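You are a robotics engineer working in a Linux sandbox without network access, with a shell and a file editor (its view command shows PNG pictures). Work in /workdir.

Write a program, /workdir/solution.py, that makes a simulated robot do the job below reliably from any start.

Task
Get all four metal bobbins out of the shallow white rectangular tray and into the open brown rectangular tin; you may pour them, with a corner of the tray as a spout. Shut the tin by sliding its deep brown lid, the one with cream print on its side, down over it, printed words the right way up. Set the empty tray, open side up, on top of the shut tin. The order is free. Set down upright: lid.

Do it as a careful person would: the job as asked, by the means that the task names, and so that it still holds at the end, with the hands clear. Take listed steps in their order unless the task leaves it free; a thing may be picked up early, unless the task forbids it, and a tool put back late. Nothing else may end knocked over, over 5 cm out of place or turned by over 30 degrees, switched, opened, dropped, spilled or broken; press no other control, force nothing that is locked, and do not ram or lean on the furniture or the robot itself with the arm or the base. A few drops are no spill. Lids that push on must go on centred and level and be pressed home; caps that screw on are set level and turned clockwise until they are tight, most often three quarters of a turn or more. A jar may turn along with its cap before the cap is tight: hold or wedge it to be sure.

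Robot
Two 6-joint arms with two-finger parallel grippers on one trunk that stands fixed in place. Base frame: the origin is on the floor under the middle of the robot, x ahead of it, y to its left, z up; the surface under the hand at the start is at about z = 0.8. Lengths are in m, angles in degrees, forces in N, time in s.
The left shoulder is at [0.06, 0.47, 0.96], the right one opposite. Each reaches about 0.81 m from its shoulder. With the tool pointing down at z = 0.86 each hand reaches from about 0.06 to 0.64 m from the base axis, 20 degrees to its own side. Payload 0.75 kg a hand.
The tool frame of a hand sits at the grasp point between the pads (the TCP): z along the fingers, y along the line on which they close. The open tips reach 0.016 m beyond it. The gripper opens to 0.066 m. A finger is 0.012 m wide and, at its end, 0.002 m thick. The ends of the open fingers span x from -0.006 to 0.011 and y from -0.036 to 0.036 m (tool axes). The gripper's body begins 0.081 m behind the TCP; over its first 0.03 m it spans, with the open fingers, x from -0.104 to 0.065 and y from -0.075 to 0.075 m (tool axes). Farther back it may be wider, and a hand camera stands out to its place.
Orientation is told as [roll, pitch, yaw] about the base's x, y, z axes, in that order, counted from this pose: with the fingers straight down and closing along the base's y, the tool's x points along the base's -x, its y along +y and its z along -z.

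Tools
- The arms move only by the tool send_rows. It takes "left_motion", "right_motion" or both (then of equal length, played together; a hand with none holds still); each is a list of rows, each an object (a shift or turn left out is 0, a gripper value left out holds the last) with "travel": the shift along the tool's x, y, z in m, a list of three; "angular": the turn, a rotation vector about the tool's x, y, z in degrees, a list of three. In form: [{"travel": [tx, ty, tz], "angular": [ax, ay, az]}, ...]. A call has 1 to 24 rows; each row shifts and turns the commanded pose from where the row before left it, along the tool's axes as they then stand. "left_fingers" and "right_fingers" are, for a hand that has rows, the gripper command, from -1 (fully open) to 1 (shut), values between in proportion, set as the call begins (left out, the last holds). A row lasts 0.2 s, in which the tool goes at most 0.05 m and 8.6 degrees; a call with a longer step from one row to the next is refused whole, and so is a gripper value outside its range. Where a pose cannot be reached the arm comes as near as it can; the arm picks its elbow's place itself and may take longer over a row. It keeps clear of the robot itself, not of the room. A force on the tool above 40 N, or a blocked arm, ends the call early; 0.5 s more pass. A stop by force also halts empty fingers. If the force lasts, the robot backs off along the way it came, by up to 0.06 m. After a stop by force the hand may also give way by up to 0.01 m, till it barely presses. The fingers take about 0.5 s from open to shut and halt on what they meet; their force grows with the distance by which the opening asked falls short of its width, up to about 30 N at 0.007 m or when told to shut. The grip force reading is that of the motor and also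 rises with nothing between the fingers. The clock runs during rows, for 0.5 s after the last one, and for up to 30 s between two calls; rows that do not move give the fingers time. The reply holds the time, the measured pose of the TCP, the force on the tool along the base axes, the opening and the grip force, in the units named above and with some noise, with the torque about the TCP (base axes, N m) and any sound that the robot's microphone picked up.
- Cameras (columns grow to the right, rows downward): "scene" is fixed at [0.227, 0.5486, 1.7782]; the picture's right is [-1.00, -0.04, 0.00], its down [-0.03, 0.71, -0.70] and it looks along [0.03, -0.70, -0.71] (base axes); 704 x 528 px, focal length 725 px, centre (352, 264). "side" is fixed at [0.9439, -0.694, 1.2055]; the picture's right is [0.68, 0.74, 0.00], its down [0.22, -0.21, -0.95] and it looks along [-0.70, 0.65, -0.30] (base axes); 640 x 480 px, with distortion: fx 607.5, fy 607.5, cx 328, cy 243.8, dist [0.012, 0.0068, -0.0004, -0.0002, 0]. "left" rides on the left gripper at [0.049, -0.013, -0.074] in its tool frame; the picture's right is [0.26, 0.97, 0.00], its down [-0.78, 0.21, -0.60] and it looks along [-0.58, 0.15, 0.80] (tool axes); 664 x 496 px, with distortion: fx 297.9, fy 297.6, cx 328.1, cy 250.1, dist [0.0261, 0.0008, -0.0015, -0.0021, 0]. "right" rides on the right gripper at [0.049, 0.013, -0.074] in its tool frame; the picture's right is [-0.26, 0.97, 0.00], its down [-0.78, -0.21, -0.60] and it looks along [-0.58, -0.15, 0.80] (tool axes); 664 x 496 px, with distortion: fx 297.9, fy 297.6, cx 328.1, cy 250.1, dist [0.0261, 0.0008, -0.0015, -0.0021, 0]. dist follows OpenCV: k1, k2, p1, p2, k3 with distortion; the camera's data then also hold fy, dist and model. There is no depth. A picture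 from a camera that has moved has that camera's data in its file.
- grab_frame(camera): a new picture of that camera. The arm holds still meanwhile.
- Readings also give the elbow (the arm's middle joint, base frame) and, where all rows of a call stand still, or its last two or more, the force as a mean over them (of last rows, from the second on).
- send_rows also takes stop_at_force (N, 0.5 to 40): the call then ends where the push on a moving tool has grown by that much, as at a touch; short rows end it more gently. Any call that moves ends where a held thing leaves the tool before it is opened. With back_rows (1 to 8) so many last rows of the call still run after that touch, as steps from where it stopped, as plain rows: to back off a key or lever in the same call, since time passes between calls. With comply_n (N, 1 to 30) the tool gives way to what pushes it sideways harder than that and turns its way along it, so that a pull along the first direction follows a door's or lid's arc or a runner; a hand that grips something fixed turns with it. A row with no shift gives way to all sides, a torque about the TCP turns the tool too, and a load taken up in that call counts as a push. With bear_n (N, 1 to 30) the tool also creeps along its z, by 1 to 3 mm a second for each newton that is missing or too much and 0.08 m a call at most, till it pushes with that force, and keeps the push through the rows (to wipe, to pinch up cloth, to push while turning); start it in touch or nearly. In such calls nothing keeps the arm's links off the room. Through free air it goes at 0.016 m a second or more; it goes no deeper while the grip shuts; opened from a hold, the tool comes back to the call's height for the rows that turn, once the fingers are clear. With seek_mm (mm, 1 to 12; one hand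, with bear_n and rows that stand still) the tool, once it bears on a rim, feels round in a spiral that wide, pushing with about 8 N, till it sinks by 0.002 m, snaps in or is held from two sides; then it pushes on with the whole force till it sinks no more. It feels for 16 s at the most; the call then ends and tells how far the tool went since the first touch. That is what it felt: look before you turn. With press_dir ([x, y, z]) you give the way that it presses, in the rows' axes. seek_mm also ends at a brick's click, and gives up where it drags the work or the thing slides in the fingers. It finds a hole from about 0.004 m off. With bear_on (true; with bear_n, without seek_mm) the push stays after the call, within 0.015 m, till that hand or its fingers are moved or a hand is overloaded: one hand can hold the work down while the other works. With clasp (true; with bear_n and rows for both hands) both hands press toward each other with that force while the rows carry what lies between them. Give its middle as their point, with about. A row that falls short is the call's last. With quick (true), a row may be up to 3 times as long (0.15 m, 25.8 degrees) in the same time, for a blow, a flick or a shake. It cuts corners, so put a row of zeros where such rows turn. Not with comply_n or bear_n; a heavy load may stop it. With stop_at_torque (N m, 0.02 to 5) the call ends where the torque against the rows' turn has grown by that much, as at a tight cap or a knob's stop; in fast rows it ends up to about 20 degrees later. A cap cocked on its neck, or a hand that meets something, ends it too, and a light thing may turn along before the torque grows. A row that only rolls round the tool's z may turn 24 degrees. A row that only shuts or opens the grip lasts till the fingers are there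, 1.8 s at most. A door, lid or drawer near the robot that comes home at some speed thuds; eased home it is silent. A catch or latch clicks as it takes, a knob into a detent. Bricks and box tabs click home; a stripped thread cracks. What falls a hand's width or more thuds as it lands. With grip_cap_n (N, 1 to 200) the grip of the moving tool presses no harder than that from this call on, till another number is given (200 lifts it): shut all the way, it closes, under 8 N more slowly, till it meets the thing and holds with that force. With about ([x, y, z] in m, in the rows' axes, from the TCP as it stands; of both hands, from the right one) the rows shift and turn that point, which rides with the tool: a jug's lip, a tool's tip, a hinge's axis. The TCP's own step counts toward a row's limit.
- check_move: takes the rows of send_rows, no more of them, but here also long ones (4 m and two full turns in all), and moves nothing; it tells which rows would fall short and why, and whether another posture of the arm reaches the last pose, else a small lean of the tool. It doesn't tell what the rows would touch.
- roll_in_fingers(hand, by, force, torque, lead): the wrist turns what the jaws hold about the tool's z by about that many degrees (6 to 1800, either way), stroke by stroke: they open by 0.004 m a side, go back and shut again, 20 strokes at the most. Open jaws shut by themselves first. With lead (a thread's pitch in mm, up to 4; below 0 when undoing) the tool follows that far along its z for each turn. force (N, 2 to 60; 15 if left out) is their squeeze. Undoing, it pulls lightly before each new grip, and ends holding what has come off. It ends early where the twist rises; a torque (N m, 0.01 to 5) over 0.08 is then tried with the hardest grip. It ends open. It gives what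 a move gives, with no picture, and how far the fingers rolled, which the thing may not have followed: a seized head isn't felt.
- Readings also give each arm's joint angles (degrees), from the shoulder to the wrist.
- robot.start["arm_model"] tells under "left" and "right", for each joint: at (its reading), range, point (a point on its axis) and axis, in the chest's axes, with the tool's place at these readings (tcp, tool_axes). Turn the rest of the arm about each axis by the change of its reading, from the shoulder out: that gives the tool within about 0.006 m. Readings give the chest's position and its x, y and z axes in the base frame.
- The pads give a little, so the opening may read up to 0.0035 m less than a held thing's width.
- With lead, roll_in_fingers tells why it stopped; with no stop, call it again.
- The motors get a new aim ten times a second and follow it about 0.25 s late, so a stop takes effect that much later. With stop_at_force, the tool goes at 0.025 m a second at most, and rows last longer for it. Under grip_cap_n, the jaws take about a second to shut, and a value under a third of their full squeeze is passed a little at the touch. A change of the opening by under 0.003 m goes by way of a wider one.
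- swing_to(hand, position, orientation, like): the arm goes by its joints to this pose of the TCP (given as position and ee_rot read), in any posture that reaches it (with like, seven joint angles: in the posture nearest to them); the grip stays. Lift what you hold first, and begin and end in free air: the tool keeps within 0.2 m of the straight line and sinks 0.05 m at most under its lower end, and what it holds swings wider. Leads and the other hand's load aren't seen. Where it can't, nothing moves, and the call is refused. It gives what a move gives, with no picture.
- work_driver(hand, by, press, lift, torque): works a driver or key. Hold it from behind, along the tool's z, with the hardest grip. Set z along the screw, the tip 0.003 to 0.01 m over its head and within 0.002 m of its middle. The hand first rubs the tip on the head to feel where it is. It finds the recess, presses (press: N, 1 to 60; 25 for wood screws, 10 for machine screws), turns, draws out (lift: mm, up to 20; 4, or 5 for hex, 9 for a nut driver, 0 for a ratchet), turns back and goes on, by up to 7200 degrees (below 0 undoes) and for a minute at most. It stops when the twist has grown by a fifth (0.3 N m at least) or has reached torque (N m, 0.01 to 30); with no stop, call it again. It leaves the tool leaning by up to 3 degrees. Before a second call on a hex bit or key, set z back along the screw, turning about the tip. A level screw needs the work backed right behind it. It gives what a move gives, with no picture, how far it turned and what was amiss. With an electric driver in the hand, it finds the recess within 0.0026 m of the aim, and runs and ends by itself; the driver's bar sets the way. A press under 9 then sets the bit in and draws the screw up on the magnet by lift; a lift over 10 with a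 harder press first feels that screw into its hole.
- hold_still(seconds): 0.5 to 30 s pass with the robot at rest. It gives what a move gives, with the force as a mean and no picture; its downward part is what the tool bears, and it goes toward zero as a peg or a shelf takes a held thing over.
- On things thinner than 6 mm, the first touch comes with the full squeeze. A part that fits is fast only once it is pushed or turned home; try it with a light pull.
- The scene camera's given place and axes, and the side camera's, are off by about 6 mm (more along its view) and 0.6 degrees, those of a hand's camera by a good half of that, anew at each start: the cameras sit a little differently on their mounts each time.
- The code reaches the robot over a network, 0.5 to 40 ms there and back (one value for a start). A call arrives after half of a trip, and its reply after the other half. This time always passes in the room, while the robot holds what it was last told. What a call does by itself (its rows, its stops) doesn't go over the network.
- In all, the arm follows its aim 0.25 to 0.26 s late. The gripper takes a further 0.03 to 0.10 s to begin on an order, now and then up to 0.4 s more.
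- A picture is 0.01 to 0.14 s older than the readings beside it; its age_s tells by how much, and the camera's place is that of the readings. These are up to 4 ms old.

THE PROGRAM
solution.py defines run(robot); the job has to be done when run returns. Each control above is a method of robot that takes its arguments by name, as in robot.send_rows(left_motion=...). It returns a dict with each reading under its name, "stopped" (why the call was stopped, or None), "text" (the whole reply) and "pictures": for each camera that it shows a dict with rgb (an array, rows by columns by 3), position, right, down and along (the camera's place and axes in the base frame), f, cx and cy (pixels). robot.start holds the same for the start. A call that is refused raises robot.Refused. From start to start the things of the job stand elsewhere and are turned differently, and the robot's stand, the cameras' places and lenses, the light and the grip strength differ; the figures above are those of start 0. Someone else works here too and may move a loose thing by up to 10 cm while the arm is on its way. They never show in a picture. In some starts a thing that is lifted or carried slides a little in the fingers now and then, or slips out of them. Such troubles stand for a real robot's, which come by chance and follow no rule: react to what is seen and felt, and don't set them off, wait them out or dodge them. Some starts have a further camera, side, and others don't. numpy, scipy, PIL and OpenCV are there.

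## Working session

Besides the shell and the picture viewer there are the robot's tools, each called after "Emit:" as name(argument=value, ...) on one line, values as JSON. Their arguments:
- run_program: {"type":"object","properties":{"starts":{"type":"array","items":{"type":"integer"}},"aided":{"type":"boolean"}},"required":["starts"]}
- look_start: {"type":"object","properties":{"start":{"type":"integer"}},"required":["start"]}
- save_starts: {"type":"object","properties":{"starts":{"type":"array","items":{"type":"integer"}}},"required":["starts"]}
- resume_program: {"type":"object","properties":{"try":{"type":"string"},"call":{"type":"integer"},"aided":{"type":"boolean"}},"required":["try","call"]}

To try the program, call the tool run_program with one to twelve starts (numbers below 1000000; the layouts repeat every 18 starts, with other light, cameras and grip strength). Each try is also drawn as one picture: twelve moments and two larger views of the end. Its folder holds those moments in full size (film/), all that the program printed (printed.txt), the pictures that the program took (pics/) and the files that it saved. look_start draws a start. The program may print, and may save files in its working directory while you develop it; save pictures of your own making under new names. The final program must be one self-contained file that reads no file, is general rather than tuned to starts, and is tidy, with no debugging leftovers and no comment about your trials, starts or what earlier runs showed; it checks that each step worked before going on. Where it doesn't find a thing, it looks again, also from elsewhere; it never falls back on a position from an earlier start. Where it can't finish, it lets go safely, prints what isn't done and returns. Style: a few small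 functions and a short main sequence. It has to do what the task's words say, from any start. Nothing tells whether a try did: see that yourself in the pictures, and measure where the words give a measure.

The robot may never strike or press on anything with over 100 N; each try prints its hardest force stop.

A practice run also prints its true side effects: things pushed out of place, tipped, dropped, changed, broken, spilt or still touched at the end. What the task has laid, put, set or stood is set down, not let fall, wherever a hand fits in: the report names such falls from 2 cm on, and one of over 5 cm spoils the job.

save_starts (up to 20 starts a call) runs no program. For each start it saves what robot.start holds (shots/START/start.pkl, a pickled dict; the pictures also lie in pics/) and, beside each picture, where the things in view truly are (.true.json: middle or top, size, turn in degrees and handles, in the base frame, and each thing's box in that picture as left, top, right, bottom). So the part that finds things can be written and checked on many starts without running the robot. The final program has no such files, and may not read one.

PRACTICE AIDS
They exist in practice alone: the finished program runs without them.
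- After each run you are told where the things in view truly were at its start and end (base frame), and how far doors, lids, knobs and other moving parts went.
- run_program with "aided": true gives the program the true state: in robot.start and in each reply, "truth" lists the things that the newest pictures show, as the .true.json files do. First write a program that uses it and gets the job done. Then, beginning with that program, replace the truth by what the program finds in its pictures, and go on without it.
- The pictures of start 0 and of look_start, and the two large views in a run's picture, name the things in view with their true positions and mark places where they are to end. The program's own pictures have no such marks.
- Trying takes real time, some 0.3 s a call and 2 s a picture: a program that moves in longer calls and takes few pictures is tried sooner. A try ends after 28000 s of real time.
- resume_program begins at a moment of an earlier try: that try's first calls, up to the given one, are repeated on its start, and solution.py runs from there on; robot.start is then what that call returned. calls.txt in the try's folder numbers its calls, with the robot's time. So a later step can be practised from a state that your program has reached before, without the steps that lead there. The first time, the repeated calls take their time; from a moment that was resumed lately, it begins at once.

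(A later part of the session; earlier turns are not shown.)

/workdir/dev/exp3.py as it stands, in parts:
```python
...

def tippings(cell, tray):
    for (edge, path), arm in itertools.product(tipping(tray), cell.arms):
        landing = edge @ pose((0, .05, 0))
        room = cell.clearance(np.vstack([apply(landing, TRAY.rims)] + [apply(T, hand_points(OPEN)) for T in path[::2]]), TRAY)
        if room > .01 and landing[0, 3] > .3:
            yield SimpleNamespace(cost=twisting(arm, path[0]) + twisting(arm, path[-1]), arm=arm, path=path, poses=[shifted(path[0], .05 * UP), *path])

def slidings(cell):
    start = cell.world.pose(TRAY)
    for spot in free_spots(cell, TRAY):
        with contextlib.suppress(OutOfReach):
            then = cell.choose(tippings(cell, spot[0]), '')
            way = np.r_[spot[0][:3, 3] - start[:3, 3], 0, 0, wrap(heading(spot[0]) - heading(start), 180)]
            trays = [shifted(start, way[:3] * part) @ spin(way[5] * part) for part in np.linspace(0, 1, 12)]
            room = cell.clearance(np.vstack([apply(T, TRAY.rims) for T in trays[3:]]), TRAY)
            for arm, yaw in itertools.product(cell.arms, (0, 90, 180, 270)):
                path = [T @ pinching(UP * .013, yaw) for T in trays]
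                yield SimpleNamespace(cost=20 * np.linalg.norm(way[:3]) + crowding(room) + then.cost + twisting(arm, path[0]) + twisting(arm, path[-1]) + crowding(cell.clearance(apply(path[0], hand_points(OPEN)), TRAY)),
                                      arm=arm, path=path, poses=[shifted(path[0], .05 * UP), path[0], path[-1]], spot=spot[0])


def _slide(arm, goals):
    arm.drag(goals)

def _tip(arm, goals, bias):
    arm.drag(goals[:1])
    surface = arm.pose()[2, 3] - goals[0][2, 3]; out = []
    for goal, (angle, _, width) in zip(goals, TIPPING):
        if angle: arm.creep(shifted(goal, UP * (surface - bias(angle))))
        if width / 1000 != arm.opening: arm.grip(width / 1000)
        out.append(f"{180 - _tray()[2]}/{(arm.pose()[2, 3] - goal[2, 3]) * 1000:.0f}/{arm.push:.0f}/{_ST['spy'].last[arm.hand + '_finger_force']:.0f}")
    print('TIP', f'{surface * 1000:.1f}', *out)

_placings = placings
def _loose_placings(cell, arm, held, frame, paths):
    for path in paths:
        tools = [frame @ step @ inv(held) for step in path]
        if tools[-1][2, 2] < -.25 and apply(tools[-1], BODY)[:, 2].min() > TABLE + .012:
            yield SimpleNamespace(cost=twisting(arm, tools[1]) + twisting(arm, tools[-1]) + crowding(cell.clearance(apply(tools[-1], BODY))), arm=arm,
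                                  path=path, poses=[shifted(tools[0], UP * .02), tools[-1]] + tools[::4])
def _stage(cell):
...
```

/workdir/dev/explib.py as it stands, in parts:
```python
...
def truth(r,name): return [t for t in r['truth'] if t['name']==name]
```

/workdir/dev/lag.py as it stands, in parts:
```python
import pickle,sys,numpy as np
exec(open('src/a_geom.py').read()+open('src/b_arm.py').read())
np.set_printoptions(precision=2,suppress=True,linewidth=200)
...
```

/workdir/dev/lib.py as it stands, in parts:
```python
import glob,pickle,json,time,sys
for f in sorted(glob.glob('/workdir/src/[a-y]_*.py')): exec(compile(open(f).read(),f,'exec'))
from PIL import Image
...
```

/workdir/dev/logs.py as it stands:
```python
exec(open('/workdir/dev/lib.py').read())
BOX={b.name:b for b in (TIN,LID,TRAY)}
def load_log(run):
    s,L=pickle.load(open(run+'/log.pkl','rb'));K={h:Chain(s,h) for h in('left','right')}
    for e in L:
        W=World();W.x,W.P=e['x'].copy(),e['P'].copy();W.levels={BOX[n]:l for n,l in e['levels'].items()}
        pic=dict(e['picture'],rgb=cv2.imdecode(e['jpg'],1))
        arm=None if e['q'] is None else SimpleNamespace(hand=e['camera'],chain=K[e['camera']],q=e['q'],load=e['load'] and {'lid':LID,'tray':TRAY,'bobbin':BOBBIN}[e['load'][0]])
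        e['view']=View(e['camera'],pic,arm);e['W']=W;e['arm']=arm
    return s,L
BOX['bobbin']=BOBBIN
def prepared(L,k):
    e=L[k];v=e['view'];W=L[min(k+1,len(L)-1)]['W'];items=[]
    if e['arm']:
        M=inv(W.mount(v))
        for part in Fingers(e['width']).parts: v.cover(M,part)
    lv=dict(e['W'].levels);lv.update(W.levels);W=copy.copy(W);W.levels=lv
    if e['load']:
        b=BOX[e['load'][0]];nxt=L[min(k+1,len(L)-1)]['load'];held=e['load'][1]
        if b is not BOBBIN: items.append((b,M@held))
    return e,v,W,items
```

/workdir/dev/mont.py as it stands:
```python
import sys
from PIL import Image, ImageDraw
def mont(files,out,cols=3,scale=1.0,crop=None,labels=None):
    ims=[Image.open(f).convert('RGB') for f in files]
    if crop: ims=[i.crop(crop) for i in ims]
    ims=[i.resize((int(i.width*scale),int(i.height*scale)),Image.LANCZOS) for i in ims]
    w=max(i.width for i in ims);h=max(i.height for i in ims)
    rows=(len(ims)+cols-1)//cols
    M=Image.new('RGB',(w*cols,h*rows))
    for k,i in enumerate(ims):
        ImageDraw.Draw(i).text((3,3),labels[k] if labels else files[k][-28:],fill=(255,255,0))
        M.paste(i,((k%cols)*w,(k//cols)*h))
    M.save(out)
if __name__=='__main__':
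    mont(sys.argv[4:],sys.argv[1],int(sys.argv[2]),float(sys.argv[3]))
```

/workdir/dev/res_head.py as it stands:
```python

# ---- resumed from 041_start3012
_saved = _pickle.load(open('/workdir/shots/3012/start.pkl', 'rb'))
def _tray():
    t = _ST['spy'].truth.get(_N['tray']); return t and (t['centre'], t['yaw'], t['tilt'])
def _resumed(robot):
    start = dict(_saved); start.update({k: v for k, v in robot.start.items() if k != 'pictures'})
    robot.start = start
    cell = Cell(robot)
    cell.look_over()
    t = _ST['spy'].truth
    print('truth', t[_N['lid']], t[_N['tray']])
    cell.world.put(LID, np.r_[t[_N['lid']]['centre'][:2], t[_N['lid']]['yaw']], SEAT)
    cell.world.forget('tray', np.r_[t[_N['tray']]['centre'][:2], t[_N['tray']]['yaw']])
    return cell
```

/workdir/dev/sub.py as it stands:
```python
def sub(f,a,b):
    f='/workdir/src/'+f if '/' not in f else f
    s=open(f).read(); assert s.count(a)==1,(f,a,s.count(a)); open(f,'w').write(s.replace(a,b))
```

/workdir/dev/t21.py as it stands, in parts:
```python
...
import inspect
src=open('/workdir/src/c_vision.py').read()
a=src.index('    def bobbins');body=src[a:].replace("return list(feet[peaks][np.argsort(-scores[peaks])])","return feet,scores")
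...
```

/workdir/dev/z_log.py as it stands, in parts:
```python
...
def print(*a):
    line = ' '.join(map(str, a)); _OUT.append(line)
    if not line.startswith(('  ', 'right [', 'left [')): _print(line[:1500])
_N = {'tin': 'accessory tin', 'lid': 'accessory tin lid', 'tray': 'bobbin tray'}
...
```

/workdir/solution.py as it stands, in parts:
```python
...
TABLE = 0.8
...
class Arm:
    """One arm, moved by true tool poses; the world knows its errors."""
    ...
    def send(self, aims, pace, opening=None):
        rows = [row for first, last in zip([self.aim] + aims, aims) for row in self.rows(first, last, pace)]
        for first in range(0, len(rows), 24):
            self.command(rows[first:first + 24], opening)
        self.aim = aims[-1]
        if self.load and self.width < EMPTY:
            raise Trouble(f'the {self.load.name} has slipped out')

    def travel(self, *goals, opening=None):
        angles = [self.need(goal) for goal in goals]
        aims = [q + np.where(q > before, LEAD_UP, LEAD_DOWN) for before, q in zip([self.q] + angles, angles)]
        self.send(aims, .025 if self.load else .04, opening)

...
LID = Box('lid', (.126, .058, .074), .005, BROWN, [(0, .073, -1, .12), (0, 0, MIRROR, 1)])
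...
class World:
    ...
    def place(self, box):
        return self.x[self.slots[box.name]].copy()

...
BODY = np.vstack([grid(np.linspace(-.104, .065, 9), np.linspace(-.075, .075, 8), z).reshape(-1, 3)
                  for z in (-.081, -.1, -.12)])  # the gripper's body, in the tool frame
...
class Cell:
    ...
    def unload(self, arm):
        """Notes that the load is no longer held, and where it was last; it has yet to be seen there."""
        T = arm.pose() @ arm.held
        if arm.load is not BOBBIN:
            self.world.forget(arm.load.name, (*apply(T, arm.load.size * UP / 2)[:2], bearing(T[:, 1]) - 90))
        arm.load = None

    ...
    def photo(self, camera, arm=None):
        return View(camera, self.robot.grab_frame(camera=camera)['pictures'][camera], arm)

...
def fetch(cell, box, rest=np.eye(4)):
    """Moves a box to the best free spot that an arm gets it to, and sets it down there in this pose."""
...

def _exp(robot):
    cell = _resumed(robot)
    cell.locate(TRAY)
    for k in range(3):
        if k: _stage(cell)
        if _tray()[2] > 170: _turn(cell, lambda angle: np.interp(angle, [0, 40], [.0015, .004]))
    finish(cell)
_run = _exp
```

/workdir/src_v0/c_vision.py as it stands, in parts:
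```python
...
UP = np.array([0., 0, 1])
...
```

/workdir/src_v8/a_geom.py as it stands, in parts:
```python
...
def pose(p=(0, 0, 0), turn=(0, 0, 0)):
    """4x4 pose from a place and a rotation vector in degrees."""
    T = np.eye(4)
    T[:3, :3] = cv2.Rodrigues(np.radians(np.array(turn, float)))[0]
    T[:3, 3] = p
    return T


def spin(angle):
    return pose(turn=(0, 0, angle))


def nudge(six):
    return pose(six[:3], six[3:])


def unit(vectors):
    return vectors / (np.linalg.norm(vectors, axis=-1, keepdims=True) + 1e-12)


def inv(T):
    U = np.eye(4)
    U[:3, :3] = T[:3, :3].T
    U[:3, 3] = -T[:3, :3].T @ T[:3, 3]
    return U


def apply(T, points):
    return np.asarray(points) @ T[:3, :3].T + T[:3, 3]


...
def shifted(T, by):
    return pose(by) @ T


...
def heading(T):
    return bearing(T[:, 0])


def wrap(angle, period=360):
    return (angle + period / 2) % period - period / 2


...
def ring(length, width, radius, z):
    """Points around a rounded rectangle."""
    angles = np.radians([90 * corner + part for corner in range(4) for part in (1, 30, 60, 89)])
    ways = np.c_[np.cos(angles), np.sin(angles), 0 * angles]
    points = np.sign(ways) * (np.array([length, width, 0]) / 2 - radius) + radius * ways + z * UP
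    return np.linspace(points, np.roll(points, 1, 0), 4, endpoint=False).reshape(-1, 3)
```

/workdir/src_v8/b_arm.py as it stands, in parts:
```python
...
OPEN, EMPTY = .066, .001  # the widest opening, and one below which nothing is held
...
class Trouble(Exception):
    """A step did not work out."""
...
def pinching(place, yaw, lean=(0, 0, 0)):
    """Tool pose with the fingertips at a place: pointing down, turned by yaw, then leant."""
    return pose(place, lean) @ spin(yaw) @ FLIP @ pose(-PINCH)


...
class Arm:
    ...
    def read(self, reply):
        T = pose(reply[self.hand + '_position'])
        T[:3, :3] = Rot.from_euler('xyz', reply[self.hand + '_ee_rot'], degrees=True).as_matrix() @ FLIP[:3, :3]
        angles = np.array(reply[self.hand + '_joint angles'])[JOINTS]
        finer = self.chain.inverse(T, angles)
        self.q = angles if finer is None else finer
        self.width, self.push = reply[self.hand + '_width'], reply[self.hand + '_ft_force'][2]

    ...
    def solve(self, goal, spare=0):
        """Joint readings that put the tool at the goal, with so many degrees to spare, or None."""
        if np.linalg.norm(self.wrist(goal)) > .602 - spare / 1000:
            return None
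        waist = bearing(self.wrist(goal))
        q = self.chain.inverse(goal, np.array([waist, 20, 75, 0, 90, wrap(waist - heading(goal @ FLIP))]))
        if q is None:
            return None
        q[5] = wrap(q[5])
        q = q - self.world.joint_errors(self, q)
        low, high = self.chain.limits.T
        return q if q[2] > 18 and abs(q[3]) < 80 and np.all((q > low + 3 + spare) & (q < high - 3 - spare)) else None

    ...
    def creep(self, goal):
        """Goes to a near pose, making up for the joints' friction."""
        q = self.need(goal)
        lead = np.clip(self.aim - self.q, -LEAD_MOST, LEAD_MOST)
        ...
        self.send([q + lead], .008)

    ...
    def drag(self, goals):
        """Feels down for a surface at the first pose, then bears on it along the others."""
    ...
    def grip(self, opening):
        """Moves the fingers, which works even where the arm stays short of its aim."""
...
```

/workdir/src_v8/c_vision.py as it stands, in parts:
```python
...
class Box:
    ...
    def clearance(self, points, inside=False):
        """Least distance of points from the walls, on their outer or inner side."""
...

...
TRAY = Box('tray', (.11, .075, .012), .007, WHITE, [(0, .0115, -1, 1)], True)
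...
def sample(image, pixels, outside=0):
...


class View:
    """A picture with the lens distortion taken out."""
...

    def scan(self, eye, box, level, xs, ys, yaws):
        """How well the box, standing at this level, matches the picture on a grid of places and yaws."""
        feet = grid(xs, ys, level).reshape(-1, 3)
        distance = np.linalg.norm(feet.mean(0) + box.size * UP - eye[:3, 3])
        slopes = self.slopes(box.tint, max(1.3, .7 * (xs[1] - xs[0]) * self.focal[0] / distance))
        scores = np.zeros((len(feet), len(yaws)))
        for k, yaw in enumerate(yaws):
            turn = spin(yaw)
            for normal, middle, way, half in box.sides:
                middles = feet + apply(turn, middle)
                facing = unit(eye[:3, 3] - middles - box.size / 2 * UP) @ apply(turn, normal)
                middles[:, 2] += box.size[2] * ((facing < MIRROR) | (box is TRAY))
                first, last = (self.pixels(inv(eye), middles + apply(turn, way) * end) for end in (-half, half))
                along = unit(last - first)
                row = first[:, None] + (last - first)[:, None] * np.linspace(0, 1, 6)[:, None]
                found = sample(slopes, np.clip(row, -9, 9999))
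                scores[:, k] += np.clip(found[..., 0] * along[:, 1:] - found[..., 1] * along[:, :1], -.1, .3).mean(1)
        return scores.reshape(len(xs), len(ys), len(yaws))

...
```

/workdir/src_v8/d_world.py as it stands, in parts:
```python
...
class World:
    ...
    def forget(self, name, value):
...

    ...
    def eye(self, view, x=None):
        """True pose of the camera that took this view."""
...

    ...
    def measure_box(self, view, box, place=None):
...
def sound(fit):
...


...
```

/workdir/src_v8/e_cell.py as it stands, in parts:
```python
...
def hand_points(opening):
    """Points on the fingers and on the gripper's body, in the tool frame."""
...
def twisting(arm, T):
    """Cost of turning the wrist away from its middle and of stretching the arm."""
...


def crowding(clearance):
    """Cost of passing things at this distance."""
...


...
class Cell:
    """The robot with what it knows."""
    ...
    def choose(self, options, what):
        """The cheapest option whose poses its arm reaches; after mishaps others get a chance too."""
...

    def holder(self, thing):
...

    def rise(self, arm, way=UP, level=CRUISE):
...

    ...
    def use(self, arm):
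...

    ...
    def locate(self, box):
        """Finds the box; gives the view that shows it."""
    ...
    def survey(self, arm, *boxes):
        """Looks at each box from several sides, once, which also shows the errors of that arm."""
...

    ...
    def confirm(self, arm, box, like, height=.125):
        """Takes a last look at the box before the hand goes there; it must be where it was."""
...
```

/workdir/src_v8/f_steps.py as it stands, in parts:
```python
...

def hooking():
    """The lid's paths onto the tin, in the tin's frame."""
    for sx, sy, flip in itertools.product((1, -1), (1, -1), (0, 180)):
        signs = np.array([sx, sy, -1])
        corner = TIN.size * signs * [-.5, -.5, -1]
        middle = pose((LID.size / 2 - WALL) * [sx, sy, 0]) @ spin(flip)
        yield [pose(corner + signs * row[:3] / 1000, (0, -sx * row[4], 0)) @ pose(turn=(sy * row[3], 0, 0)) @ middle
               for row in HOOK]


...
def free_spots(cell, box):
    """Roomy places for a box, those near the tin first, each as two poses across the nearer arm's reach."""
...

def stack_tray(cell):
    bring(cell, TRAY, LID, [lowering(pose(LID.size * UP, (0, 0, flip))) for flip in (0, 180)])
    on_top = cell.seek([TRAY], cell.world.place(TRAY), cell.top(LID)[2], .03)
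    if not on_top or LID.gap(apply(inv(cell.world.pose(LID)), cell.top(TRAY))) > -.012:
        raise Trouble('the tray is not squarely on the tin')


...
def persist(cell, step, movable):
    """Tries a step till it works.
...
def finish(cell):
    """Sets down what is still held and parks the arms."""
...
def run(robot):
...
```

```bash
cd /workdir && cat > /tmp/q3.py <<'E'
import pickle, numpy as np, glob, sys
src=''.join(open(f).read() for f in sorted(glob.glob('/workdir/src/[a-y]_*.py')))
exec(src.replace('abs(q[3]) < 80','abs(q[3]) < 110 and q[4] > 15'))
np.set_printoptions(precision=0, suppress=True, linewidth=200)
st = pickle.load(open('shots/3012/start.pkl','rb'))
class R: start = dict(st, pictures={})
cell = Cell(R); arm = cell.arms[0]
def path(tray, yaw, last, twistx=0):
    rows=[(0,8,56),(30,-21,50),(54,-44,47),(last+10,-last,44),(112,-last,44)]
    edge = tray @ pose((0, .0375, 0))
    return [edge @ pose(apply(pose(turn=(-a, 0, 0)), (0, -.075, .005)), (l, 0, 0)) @ pinching((0, w / 2000, 0), yaw, (0,twistx,0)) for a,l,w in rows]
print(' '*10+''.join(f'{d:<9d}' for d in range(-180,180,90)), ' fall direction')
for x,y in [(.4,-.4),(.4,-.3),(.4,-.2),(.4,-.1),(.4,0),(.34,-.4),(.34,-.3),(.34,-.2),(.34,-.1),(.34,0)]:
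    p=np.array([x,y,.8]); out=[]
    for leans in ([0],[-15,15]):
      s=''
      for d in range(-180,180,10):
        tray=pose(p,(0,0,d-90))
        ok=[any(all(arm.solve(T,6) is not None for T in path(tray,yaw,62,l)) for l in leans) for yaw in (0,180)]
        s+='.ab#'[ok[0]+2*ok[1]]
      out.append(s)
    print(f'{x:4} {y:4}',*out)
E
python3 /tmp/q3.py; python3 dev/mont.py /tmp/a.png 2 1 shots/16/pics/000_scene.png shots/14/pics/000_scene.png
```

```text
          -180     -90      0        90         fall direction
 0.4 -0.4 ....b#bbb##bb#...........#aaa##aa##. ...##b#b###bb##a........##aa###aaa##
 0.4 -0.3 ......##bbb#bbb............aaa##aaa# ##...##bbb###b##..........##aa##aaa#
 0.4 -0.2 #......##bbb#bb...............aaaaa# ###...####bb##b#............baa##aa#
 0.4 -0.1 ##......###bbb..................aaaa #aaa...bbb#bb#b................a#aa#
 0.4    0 .................................... ##........##bbb..................aaa
0.34 -0.4 ....##bb###bbb##........##aaa##aaa#a #..#bbbb####b####......####a####aaa#
0.34 -0.3 #.....##bbb##bbb...........#aa###aaa a#a..##bbb###bb###.......###aa###aaa
0.34 -0.2 ##......#bbb##bb.............aaa#aaa a##...###bbb##bb##..........##a###aa
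0.34 -0.1 a##......##bbbbb................a#aa ####...####bb##bb..............aa#aa
0.34    0 aaaa.....bbbbbb...................aa ##.........#bbbb.................aaa
```

View /tmp/a.png

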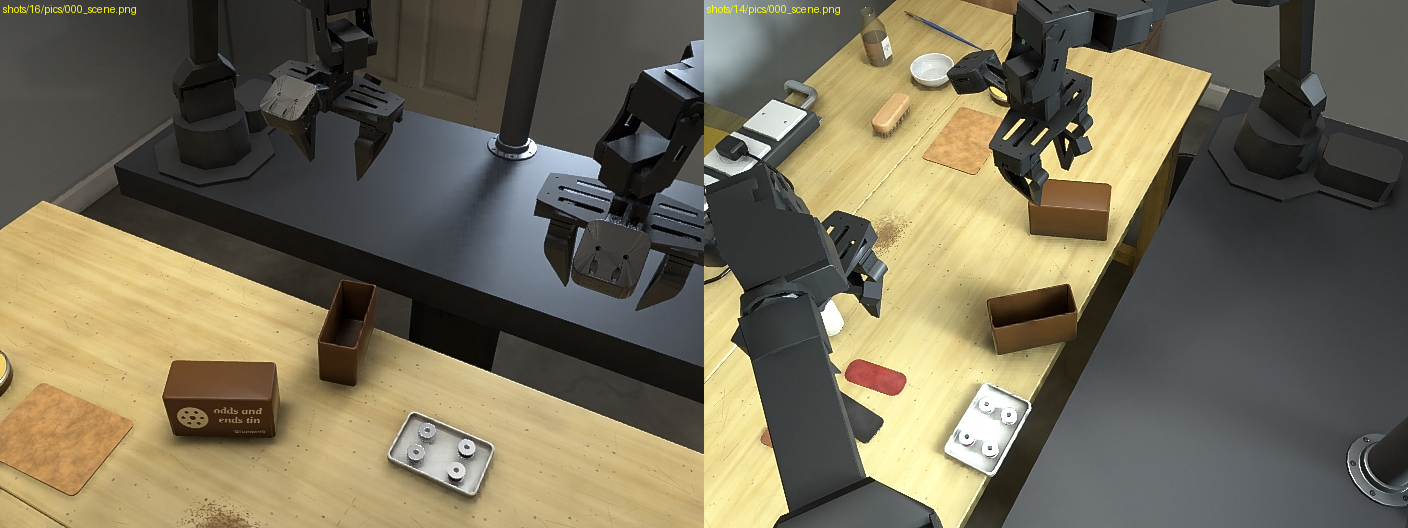

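```bash
cd /workdir && cat dev/lib.py | head; cat > dev/rim.py <<'E'
exec(open('/workdir/dev/logs.py').read())
from multiprocessing import Pool
import glob
cv2.setNumThreads(1)
def stat(view, M):
    rings = np.array([ring(*(TRAY.size[:2] - 2 * inset), .006, TRAY.size[2]) for inset in (.0015, .004, .006, .008)])
    pixels = view.pixels(M, rings)
    level = np.log(sample(view.rgb, pixels).mean(2) + 12)
    ok = sample(view.blind, pixels, 1).max(0) == 0
    d = (level[0] - level[1:].min(0))[ok]
    return np.median(d), np.mean(d > .05), ok.mean()
def work(run):
    try: s, L = load_log(run)
    except Exception as e: return []
    out = []
    for k, e in enumerate(L):
        if not e['arm'] or e['load'] or k + 1 == len(L): continue
        _, v, W, _ = prepared(L, k)
        if TRAY not in W.levels: continue
        fit = W.measure_box(v, TRAY)
        if not sound(fit): continue
        M = inv(W.eye(v)) @ W.pose(TRAY) @ nudge(fit.step)
        if np.linalg.norm(M[:3, 3]) > .36: continue
        out.append((run[-13:], e['n'], *stat(v, M), np.linalg.norm(M[:3, 3])))
    return out
if __name__ == '__main__':
    runs = [r[:-8] for r in sorted(glob.glob('/workdir/runs/*/log.pkl'))]
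    runs = [r for r in runs if r.split('/')[-1][:3] in ('022', '023', '024', '028', '029', '030', '039', '040', '044', '045', '043', '020', '021')]
    with Pool(6) as p: res = sum(p.map(work, runs), [])
    import pickle; pickle.dump(res, open('/tmp/rim.pkl', 'wb'))
    fl = [r for r in res if r[0][:3] in ('044', '045')]; up = [r for r in res if r[0][:3] not in ('043', '044', '045')]
    print(len(runs), len(up), len(fl))
    print('flipped', [(round(r[2], 3), round(r[3], 2)) for r in fl])
    print('upright', np.percentile([r[2] for r in up], [0, .5, 1, 5, 50]).round(3), np.percentile([r[3] for r in up], [0, .5, 1, 5, 50]).round(3))
    for r in sorted(up, key=lambda r: r[2])[:10]: print(r[0], r[1], np.round(r[2:], 3))
E
time python3 dev/rim.py
```

```text
import glob,pickle,json,time,sys
for f in sorted(glob.glob('/workdir/src/[a-y]_*.py')): exec(compile(open(f).read(),f,'exec'))
from PIL import Image
np.set_printoptions(precision=2,suppress=True,linewidth=200)
NAMES={'accessory tin':TIN,'accessory tin lid':LID,'bobbin tray':TRAY}
def start_truth(i):
    T={}
    for f in glob.glob(f'/workdir/shots/{i}/pics/*.true.json'):
        for t in json.load(open(f))['things']:
            if t['name'] in NAMES: T[NAMES[t['name']].name]=np.r_[t['centre'][:2],t['yaw']]
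35 173 19
flipped [(np.float32(-0.052), np.float64(0.0)), (np.float32(-0.064), np.float64(0.0)), (np.float32(-0.067), np.float64(0.03)), (np.float32(-0.042), np.float64(0.05)), (np.float32(-0.081), np.float64(0.03)), (np.float32(-0.054), np.float64(0.0)), (np.float32(-0.066), np.float64(0.0)), (np.float32(-0.019), np.float64(0.04)), (np.float32(-0.041), np.float64(0.03)), (np.float32(-0.057), np.float64(0.0)), (np.float32(-0.079), np.float64(0.11)), (np.float32(-0.059), np.float64(0.03)), (np.float32(-0.059), np.float64(0.17)), (np.float32(-0.069), np.float64(0.03)), (np.float32(-0.057), np.float64(0.16)), (np.float32(-0.058), np.float64(0.03)), (np.float32(-0.063), np.float64(0.12)), (np.float32(-0.063), np.float64(0.06)), (np.float32(-0.049), np.float64(0.16))]
upright [0.17 0.21 0.29 0.42 0.64] [0.7  0.78 0.8  0.87 1.  ]
/040_start184 213 [0.17 1.   0.5  0.33]
/020_start169 13 [0.22 0.7  1.   0.36]
/021_start177 161 [0.32 0.91 0.72 0.35]
028_start1017 218 [0.34 0.96 0.78 0.34]
029_start1017 205 [0.35 0.96 0.77 0.34]
/021_start177 102 [0.37 0.98 0.7  0.34]
/022_start179 373 [0.4  0.8  1.   0.22]
028_start1017 12 [0.41 0.98 0.78 0.33]
029_start1017 12 [0.42 1.   0.78 0.33]
/040_start184 11 [0.42 0.97 1.   0.36]
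real	0m29.001s
user	0m51.205s
sys	0m3.280s
```

```bash
cd /workdir && python3 - <<'E'
exec(open('/workdir/dev/sub.py').read())
sub('b_arm.py', "return q if q[2] > 18 and abs(q[3]) < 80 and np.all((q > low + 3 + spare) & (q < high - 3 - spare)) else None",
 "usual = q[2] > 18 and abs(q[3]) < (110 if q[4] > 30 else 80)  # the posture that the arm keeps to\n        return q if usual and np.all((q > low + 3 + spare) & (q < high - 3 - spare)) else None")
sub('c_vision.py', "    def scan(self, eye, box, level, xs, ys, yaws):",
'''    def shows_rim(self, M, box):
        """Whether the edge of the box's top is brighter than the shade just inside it."""
        rings = [ring(*(box.size[:2] - inset / 500), box.radius, box.size[2]) for inset in (1, 2.5, 4, 6, 8)]
        level = np.log(sample(self.rgb, self.pixels(M, rings)).mean(2) + 12)
        return np.median(level[:2].max(0) - level[2:].min(0)) > .1

    def scan(self, eye, box, level, xs, ys, yaws):''')
sub('f_steps.py', '''

def hooking():''', '''# One fingertip bears on the upside-down tray while the other lifts its near wall over the far edge.
# Each row holds how far the tray has turned and the tool leans (degrees), and the opening (mm).
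TIP = [(0, 8, 56), (7, 1, 56), (14, -6, 53), (22, -14, 53), (30, -21, 50), (38, -29, 50), (46, -37, 50), (54, -44, 47),
       (62, -52, 47), (68, -58, 47), *[(angle, -64, 44) for angle in (74, 83, 92, 101, 112)]]


def hooking():''')
sub('f_steps.py', '''def stack_tray(cell):
''', '''def tippings(cell, tray):
    """Options to tip the upside-down tray, lying at this pose, over a long edge toward bare table."""
    for arm, side, yaw in itertools.product(cell.arms, (0, 180), (0, 180)):
        edge = tray @ spin(side) @ pose((0, TRAY.size[1] / 2, 0))
        path = [edge @ pose(apply(pose(turn=(-angle, 0, 0)), (0, -TRAY.size[1], .005)), (lean, 0, 0))
                @ pinching((0, opening / 2000, 0), yaw) for angle, lean, opening in TIP]
        points = np.vstack([apply(edge, TRAY.rims + [0, .06, 0]), *[apply(T, hand_points(OPEN)) for T in path[::2]]])
        if abs(apply(edge, (0, .15, 0))[0] - .4) < .1 and cell.clearance(points, TRAY) > .01:
            yield SimpleNamespace(cost=twisting(arm, path[0]), arm=arm, poses=path)


def tip_tray(cell):
    cell.survey(cell.choose(tippings(cell, cell.world.pose(TRAY)), 'the tray').arm, TRAY)
    cell.confirm(cell.out[0], TRAY, None)
    plan = cell.choose(tippings(cell, cell.world.pose(TRAY)), 'the tray')
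    arm = cell.use(plan.arm)
    arm.drag(plan.poses[:1])
    surface = arm.pose()[2, 3] - plan.poses[0][2, 3]
    for T, (angle, _, opening) in zip(plan.poses, TIP):
        arm.creep(shifted(T, UP * (surface - min(.001 + angle / 12000, .004))))
        if opening / 1000 < arm.opening:
            arm.grip(opening / 1000)
    cell.rise(arm, unit(.3 * UP - arm.pose()[:3, 2]))


def slidings(cell):
    """Options to slide the upside-down tray to a spot where it can be tipped."""
    start = cell.world.pose(TRAY)
    for spot, _ in free_spots(cell, TRAY):
        way, yaw = (spot - start)[:3, 3] * [1, 1, 0], -25 * np.sign(spot[1, 3])
        trays = [shifted(start, way * part) @ spin(wrap(yaw - heading(start), 180) * part)
                 for part in np.linspace(0, 1, 12)]
        with contextlib.suppress(OutOfReach):
            cost = cell.choose(tippings(cell, trays[-1]), '').cost + 20 * np.linalg.norm(way)
            cost += sum(crowding(cell.clearance(apply(T, TRAY.rims), TRAY)) for T in trays)
            for arm, yaw in itertools.product(cell.arms, (90, -90)):
                path = np.array(trays) @ pinching(UP * .013, yaw)
                room = cell.clearance(apply(path[0], hand_points(OPEN)), TRAY)
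                yield SimpleNamespace(cost=cost + crowding(room) + twisting(arm, path[0]) + twisting(arm, path[-1]),
                                      arm=arm, poses=path)


def right_tray(cell):
    """Tips the tray back if it has fallen upside down, or slides it to where that can be done."""
    view = cell.locate(TRAY)
    if view.shows_rim(inv(cell.world.eye(view)) @ cell.world.pose(TRAY), TRAY):
        return
    try:
        tip_tray(cell)
    except OutOfReach:
        plan = cell.choose(slidings(cell), 'the tray')
        cell.use(plan.arm).drag(plan.poses)
        cell.rise(plan.arm)
    cell.world.forget(TRAY.name, (*cell.out[0].pose()[:2, 3], 0))
    raise Trouble('the tray has turned over')


def stack_tray(cell):
    if cell.mishaps and not cell.holder(TRAY):
        right_tray(cell)
''')
s=open('/workdir/dev/rim.py').read()
s=s.replace("rings = np.array([ring(*(TRAY.size[:2] - 2 * inset), .006, TRAY.size[2]) for inset in (.0015, .004, .006, .008)])","rings = [ring(*(TRAY.size[:2] - inset / 500), TRAY.radius, TRAY.size[2]) for inset in (1, 2.5, 4, 6, 8)]")
s=s.replace("d = (level[0] - level[1:].min(0))[ok]","d = level[:2].max(0) - level[2:].min(0)").replace(" @ nudge(fit.step)\n","\n").replace("round(r[2], 3), round(r[3], 2)","round(float(r[2]), 3)")
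open('/workdir/dev/rim.py','w').write(s)
E
python3 dev/rim.py; grep -n "TIP = " -B4 -A4 src/f_steps.py | cut -c1-130; grep -A22 "^slid to" runs/045_start3012/debug.txt | sed -n 1,30p | cut -c1-120
```

```text
35 172 19
flipped [-0.004, -0.022, -0.021, -0.005, -0.019, -0.004, -0.005, 0.019, -0.003, -0.009, -0.013, -0.04, -0.014, -0.009, -0.013, -0.021, -0.015, -0.015, 0.003]
upright [0.05 0.11 0.15 0.33 0.59] [0.5  0.51 0.61 0.75 0.98]
/040_start184 213 [0.05 0.5  0.5  0.33]
/021_start177 102 [0.12 0.67 0.69 0.34]
/021_start177 49 [0.16 0.52 0.48 0.35]
/020_start169 13 [0.23 0.78 1.   0.36]
028_start1017 218 [0.28 0.77 0.78 0.34]
/022_start179 151 [0.28 0.67 0.75 0.18]
029_start1017 205 [0.29 0.75 0.77 0.34]
/021_start177 161 [0.33 0.66 0.69 0.35]
028_start1017 12 [0.33 0.75 0.78 0.33]
/022_start177 48 [0.34 0.77 0.77 0.18]
19-# Fingertips that bear on the lying lid's upper edge and go this way roll it over: beyond its middle, and high (mm).
20-ROLL = [(26, 58), (33, 59), (40, 59), (47, 58), (54, 56), (61, 54), (67, 50), (74, 46), (80, 40), (85, 34), (105, 36)]
21-# One fingertip bears on the upside-down tray while the other lifts its near wall over the far edge.
22-# Each row holds how far the tray has turned and the tool leans (degrees), and the opening (mm).
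23:TIP = [(0, 8, 56), (7, 1, 56), (14, -6, 53), (22, -14, 53), (30, -21, 50), (38, -29, 50), (46, -37, 50), (54, -44, 47),
24-       (62, -52, 47), (68, -58, 47), *[(angle, -64, 44) for angle in (74, 83, 92, 101, 112)]]
25-
26-
27-def hooking():
slid to [ 0.4  -0.08] 139 right ([0.402, -0.078, 0.806], 149.0, 180)
   spot 34 right tray True share 1.00 at 0.398 -0.081 145.5 moved 1.4 true err [-3.7 -2.7] -3.5
      g36 z 0.869 err [-1.   0.8 -3.4] [ 0.2 -0.1 -0.1] F 2.9 w 0.0655 
      g37 z 0.855 err [-0.7 -0.7 -0.8] [-0.1  0.1 -0. ] F 5.4 w 0.0655 
      g38 z 0.843 err [-0.9 -1.  -1. ] [-0.1  0.1 -0. ] F 5.9 w 0.0655 
      g39 z 0.833 err [-1.  -1.2 -1.8] [-0.5  0.4 -0. ] F 4.0 w 0.0655 
      g40 z 0.830 err [0.2 0.1 1.1] [-0.1  0.1 -0. ] F 8.5 w 0.0656 
      g41 z 0.828 err [1.2 1.3 3. ] [ 0.2 -0.2  0.2] F 12.9 w 0.0656 
      g42 z 0.826 err [1.6 1.8 5. ] [ 0.7 -0.5  0.3] F 18.1 w 0.0656 
      g43 z 0.831 err [-0.1  0.3  0. ] [ 0.5 -0.  -0.7] F 7.7 w 0.0654 
      g44 z 0.830 err [-0.8 -0.2  1.5] [-0.1  0.2 -0.2] F 8.4 w 0.0656 
      g45 z 0.830 err [-0.7  0.1  1.5] [-0.2  0.1  0.4] F 16.4 w 0.0657 
      g46 z 0.831 err [0.4 1.4 0.1] [ 0.2 -0.2  0.3] F 16.1 w 0.0657 
      g47 z 0.831 err [0.1 1.3 0.1] [ 0.1 -0.2  0.2] F 12.9 w 0.0657 
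      g48 z 0.830 err [-0.2  1.   1.5] [ 0.1 -0.1  0. ] F 15.6 w 0.0657 
      g49 z 0.831 err [-1.   0.3 -0.1] [-0.   0.1 -0.7] F 10.7 w 0.0657 
      g50 z 0.830 err [-1.2  0.3  1.3] [ 0.   0.3 -0.3] F 13.6 w 0.0657 
      g51 z 0.830 err [-0.7  0.5  1.3] [0.1 0.1 0.3] F 15.2 w 0.066 
      g52 z 0.831 err [-0.7  0.4 -0. ] [0.  0.1 0.3] F 15.3 w 0.066 
      g53 z 0.831 err [-0.7  0.4  0.2] [ 0.  -0.1 -0.1] F 16.1 w 0.066 
      g54 z 0.837 err [ 3.5 -4.2  1.3] [-0.5 -0.6 -1. ] F -7.7 w 0.0654 
      g55 z 0.849 err [-2.1  0.8  0.3] [0.1 0.1 0.3] F -8.3 w 0.0654 
      g56 z 0.866 err [-2.1  1.1  1.9] [ 0.3 -0.1 -0.1] F -9.0 w 0.0654 
--
slid to [ 0.4  -0.08] 139 right ([0.409, -0.078, 0.806], 147.0, 180)
   spot 61 right tray True share 1.00 at 0.404 -0.080 143.8 moved 1.0 true err [-5.1 -1.6] -3.2
      g63 z 0.869 err [-1.7 -0.5 -1. ] [-0.   0.4 -0. ] F 4.5 w 0.0654 
      g64 z 0.855 err [-0.8 -0.8 -0.6] [-0.2  0.2 -0. ] F 4.8 w 0.0654 
      g65 z 0.843 err [ 0.1  0.4 -0.5] [-0.2  0.2 -0. ] F 5.5 w 0.0654 
      g66 z 0.833 err [ 0.3 -1.1 -1.2] [-0.1 -0.3  0.1] F 4.5 w 0.0654 
```

```bash
cd /workdir && python3 - <<'E'
exec(open('/workdir/dev/sub.py').read())
sub('c_vision.py', "level[2:].min(0)) > .1", "level[2:].min(0)) > .07")
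s=open('/workdir/src/f_steps.py').read()
a=s.index('def tip_tray(cell):'); b=s.index('def slidings(cell):')
s=s[:a]+s[b:]
a=s.index('def right_tray(cell):'); b=s.index('def stack_tray(cell):')
s=s[:a]+'''def tip_over(arm, path):
    """Bears on the upside-down tray and turns it, closing the fingers so that they keep their hold."""
    arm.drag(path[:1])
    surface = arm.pose()[2, 3] - path[0][2, 3]
    for T, (angle, _, opening) in zip(path, TIP):
        arm.creep(shifted(T, UP * (surface - min(.001 + angle / 12000, .004))))
        if opening / 1000 < arm.opening:
            arm.grip(opening / 1000)


def right_tray(cell):
    """Tips the tray back if it has fallen upside down, or slides it to where that can be done."""
    view, tray = cell.locate(TRAY), cell.world.pose(TRAY)
    if view.shows_rim(inv(cell.world.eye(view)) @ tray, TRAY):
        return
    try:
        plan, move = cell.choose(tippings(cell, tray), ''), tip_over
    except OutOfReach:
        plan, move = cell.choose(slidings(cell, tray), 'the tray'), Arm.drag
    cell.survey(plan.arm, TRAY)
    cell.confirm(plan.arm, TRAY, plan.poses[0])
    move(plan.arm, cell.world.pose(TRAY) @ inv(tray) @ plan.poses)
    cell.world.forget(TRAY.name, (*plan.poses[-1][:2, 3], 0))
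    cell.rise(plan.arm, unit(.3 * UP - plan.arm.pose()[:3, 2]))
    raise Trouble('the tray has turned over')


'''+s[b:]
s=s.replace('''def slidings(cell):
    """Options to slide the upside-down tray to a spot where it can be tipped."""
    start = cell.world.pose(TRAY)
''','''def slidings(cell, start):
    """Options to slide the upside-down tray from this pose to a spot where it can be tipped."""
''').replace("'').cost + 20 * np.linalg.norm(way)","'').cost + 20 * abs(np.linalg.norm(way) - .06)")
open('/workdir/src/f_steps.py','w').write(s)
open('/workdir/dev/flip.py','w').write('''
def _tray():
    t = _ST['spy'].truth.get(_N['tray']); return t and (t['centre'], t['yaw'], t['tilt'])
_K = dict(d=None)
_creep2 = Arm.creep
def _c2(s, goal):
    _creep2(s, goal)
    if _K['d'] is not None: _K['d'].append(f"{180 - _tray()[2]}/{(s.pose()[2,3]-goal[2,3])*1000:.0f}/{s.push:.0f}/{_ST['spy'].last[s.hand + '_finger_force']:.0f}")
Arm.creep = _c2
_tip_over = tip_over
def tip_over(arm, path):
    _K['d'] = []
    try: _tip_over(arm, path)
    finally: print('TIP', arm.hand, *_K['d'][-16:]); _K['d'] = None
_right_tray = right_tray
def right_tray(cell):
    try: _right_tray(cell)
    finally: print('TRAY', _ST['spy'].n, _tray())
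_shows_rim = View.shows_rim
def _sr(s, M, box):
    r = _shows_rim(s, M, box); print('rim', r, _tray()); return r
View.shows_rim = _sr
''')
open('/workdir/dev/exp4.py','w').write('''
def _exp(robot):
    cell = _resumed(robot)
    def step(cell):
        cell.mishaps = cell.mishaps or 1
        stack_tray(cell)
    persist(cell, step, TRAY); finish(cell)
_run = _exp
''')
E
sed -i "s/^    print('truth', t.*$//" dev/res_head.py
cat src/[a-y]_*.py dev/z_log.py dev/res_head.py dev/flip.py dev/exp4.py > solution.py; python3 -m py_compile solution.py
```

```text
(no output)
```

Emit:
resume_program(try="041_start3012", call=228, aided=true)

```text
start 3012: the program ran to its end; ended at 459 s after 118 calls; force stops 0; side effects: none; picture: runs/046_start3012/film.png
truly, at the start (base frame, m): full bobbin middle [0.285, 0.085, 0.809], turned -90.0 degrees; accessory tin middle [0.412, -0.218, 0.837], turned 43.0 degrees; empty bobbin middle [0.285, 0.035, 0.809], turned -90.0 degrees; empty bobbin middle [0.319, 0.035, 0.809], turned -90.0 degrees; full bobbin middle [0.319, 0.085, 0.809], turned -90.0 degrees; accessory tin lid middle [0.343, -0.411, 0.837], turned 17.0 degrees; bobbin tray middle [0.302, 0.06, 0.806], turned -90.0 degrees; leather tab middle [0.482, 0.065, 0.801], turned -83.0 degrees; leather strap middle [0.497, 0.125, 0.801], turned -95.0 degrees; leather strap middle [0.502, 0.185, 0.801], turned -86.0 degrees; heavy thread spool middle [0.592, 0.025, 0.822], turned -90.0 degrees; leather panel middle [0.57, -0.4, 0.801], turned -87.0 degrees
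truly, at the end (base frame, m): accessory tin middle [0.416, -0.227, 0.837], turned 43.0 degrees; accessory tin lid middle [0.416, -0.226, 0.842], turned 43.0 degrees; bobbin tray middle [0.417, -0.228, 0.885], turned 44.0 degrees; leather panel middle [0.57, -0.4, 0.801], turned -87.0 degrees; leather wax tin middle [0.56, -0.55, 0.811], turned -90.0 degrees; leather strap middle [0.502, 0.185, 0.801], turned -86.0 degrees
rim False ([0.325, -0.142, 0.806], -158.0, 180)
TRAY 35 ([0.342, 0.037, 0.806], 159.0, 180)
the tray has turned over
rim False ([0.342, 0.037, 0.806], 159.0, 180)
TIP left 0/4/16/0 0/1/13/0 7/2/6/10 14/2/8/10 22/4/6/10 29/3/5/8 37/5/4/9 45/5/7/9 52/5/10/5 60/6/14/7 66/7/18/7 72/6/21/6 74/5/22/11 84/7/26/13 92/9/30/16 180/-15/20/0
TRAY 76 ([0.355, 0.071, 0.806], 162.0, 0)
the tray has turned over
rim True ([0.355, 0.071, 0.806], 162.0, 0)
TRAY 80 ([0.355, 0.071, 0.806], 162.0, 0)
real 317 cpu 7 calls 118
```

```bash
cd /workdir && cat > dev/sab9.py <<'E'

_K.update(n=0, rng=None)
_placings = placings
def _loose_placings(cell, arm, held, frame, paths):
    for path in paths:
        tools = [frame @ step @ inv(held) for step in path]
        if tools[-1][2, 2] < -.25 and apply(tools[-1], BODY)[:, 2].min() > TABLE + .012:
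            yield SimpleNamespace(cost=twisting(arm, tools[1]) + twisting(arm, tools[-1]) + crowding(cell.clearance(apply(tools[-1], BODY))), arm=arm,
                                  path=path, poses=[shifted(tools[0], UP * .02), tools[-1]] + tools[::4])
_bring = bring
def bring(cell, box, base, paths):
    global placings
    if box is TRAY and _K['n'] == 0:
        _K['n'] = 1; _K['rng'] = np.random.default_rng(int(abs(cell.world.place(LID)[0]) * 1e6))
        placings = _loose_placings; _K['staging'] = True
        try: fetch(cell, TRAY, pose((0, 0, .003), (0, 113, 0)) @ pose((-.055, 0, -.012)))
        finally: placings = _placings; _K['staging'] = False
        raise Trouble(f'SAB staged {_tray()}')
    _bring(cell, box, base, paths)
_skim = Cell.skim
def _skim2(s, arm, goal):
    if _K.get('staging') or _K['n'] > 3: return _skim(s, arm, goal)
    _K['n'] += 1
    _skim(s, arm, goal)
    away = unit((arm.source[:3, 3] - s.world.pose(LID)[:3, 3]) * [1, 1, 0])
    d = _K['rng'].uniform(.025, .085)
    arm.travel(shifted(goal, away * d))
    arm.send([arm.aim], .02, .03); s.robot.hold_still(seconds=1.5); s.unload(arm); s.mishaps = 0
    s.photo('scene')
    raise Trouble(f'SAB dropped {d:.3f} {_tray()}')
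Cell.skim = _skim2
E
cat src/[a-y]_*.py dev/z_log.py dev/flip.py dev/sab9.py > solution.py; python3 -m py_compile solution.py
```

```text
(no output)
```

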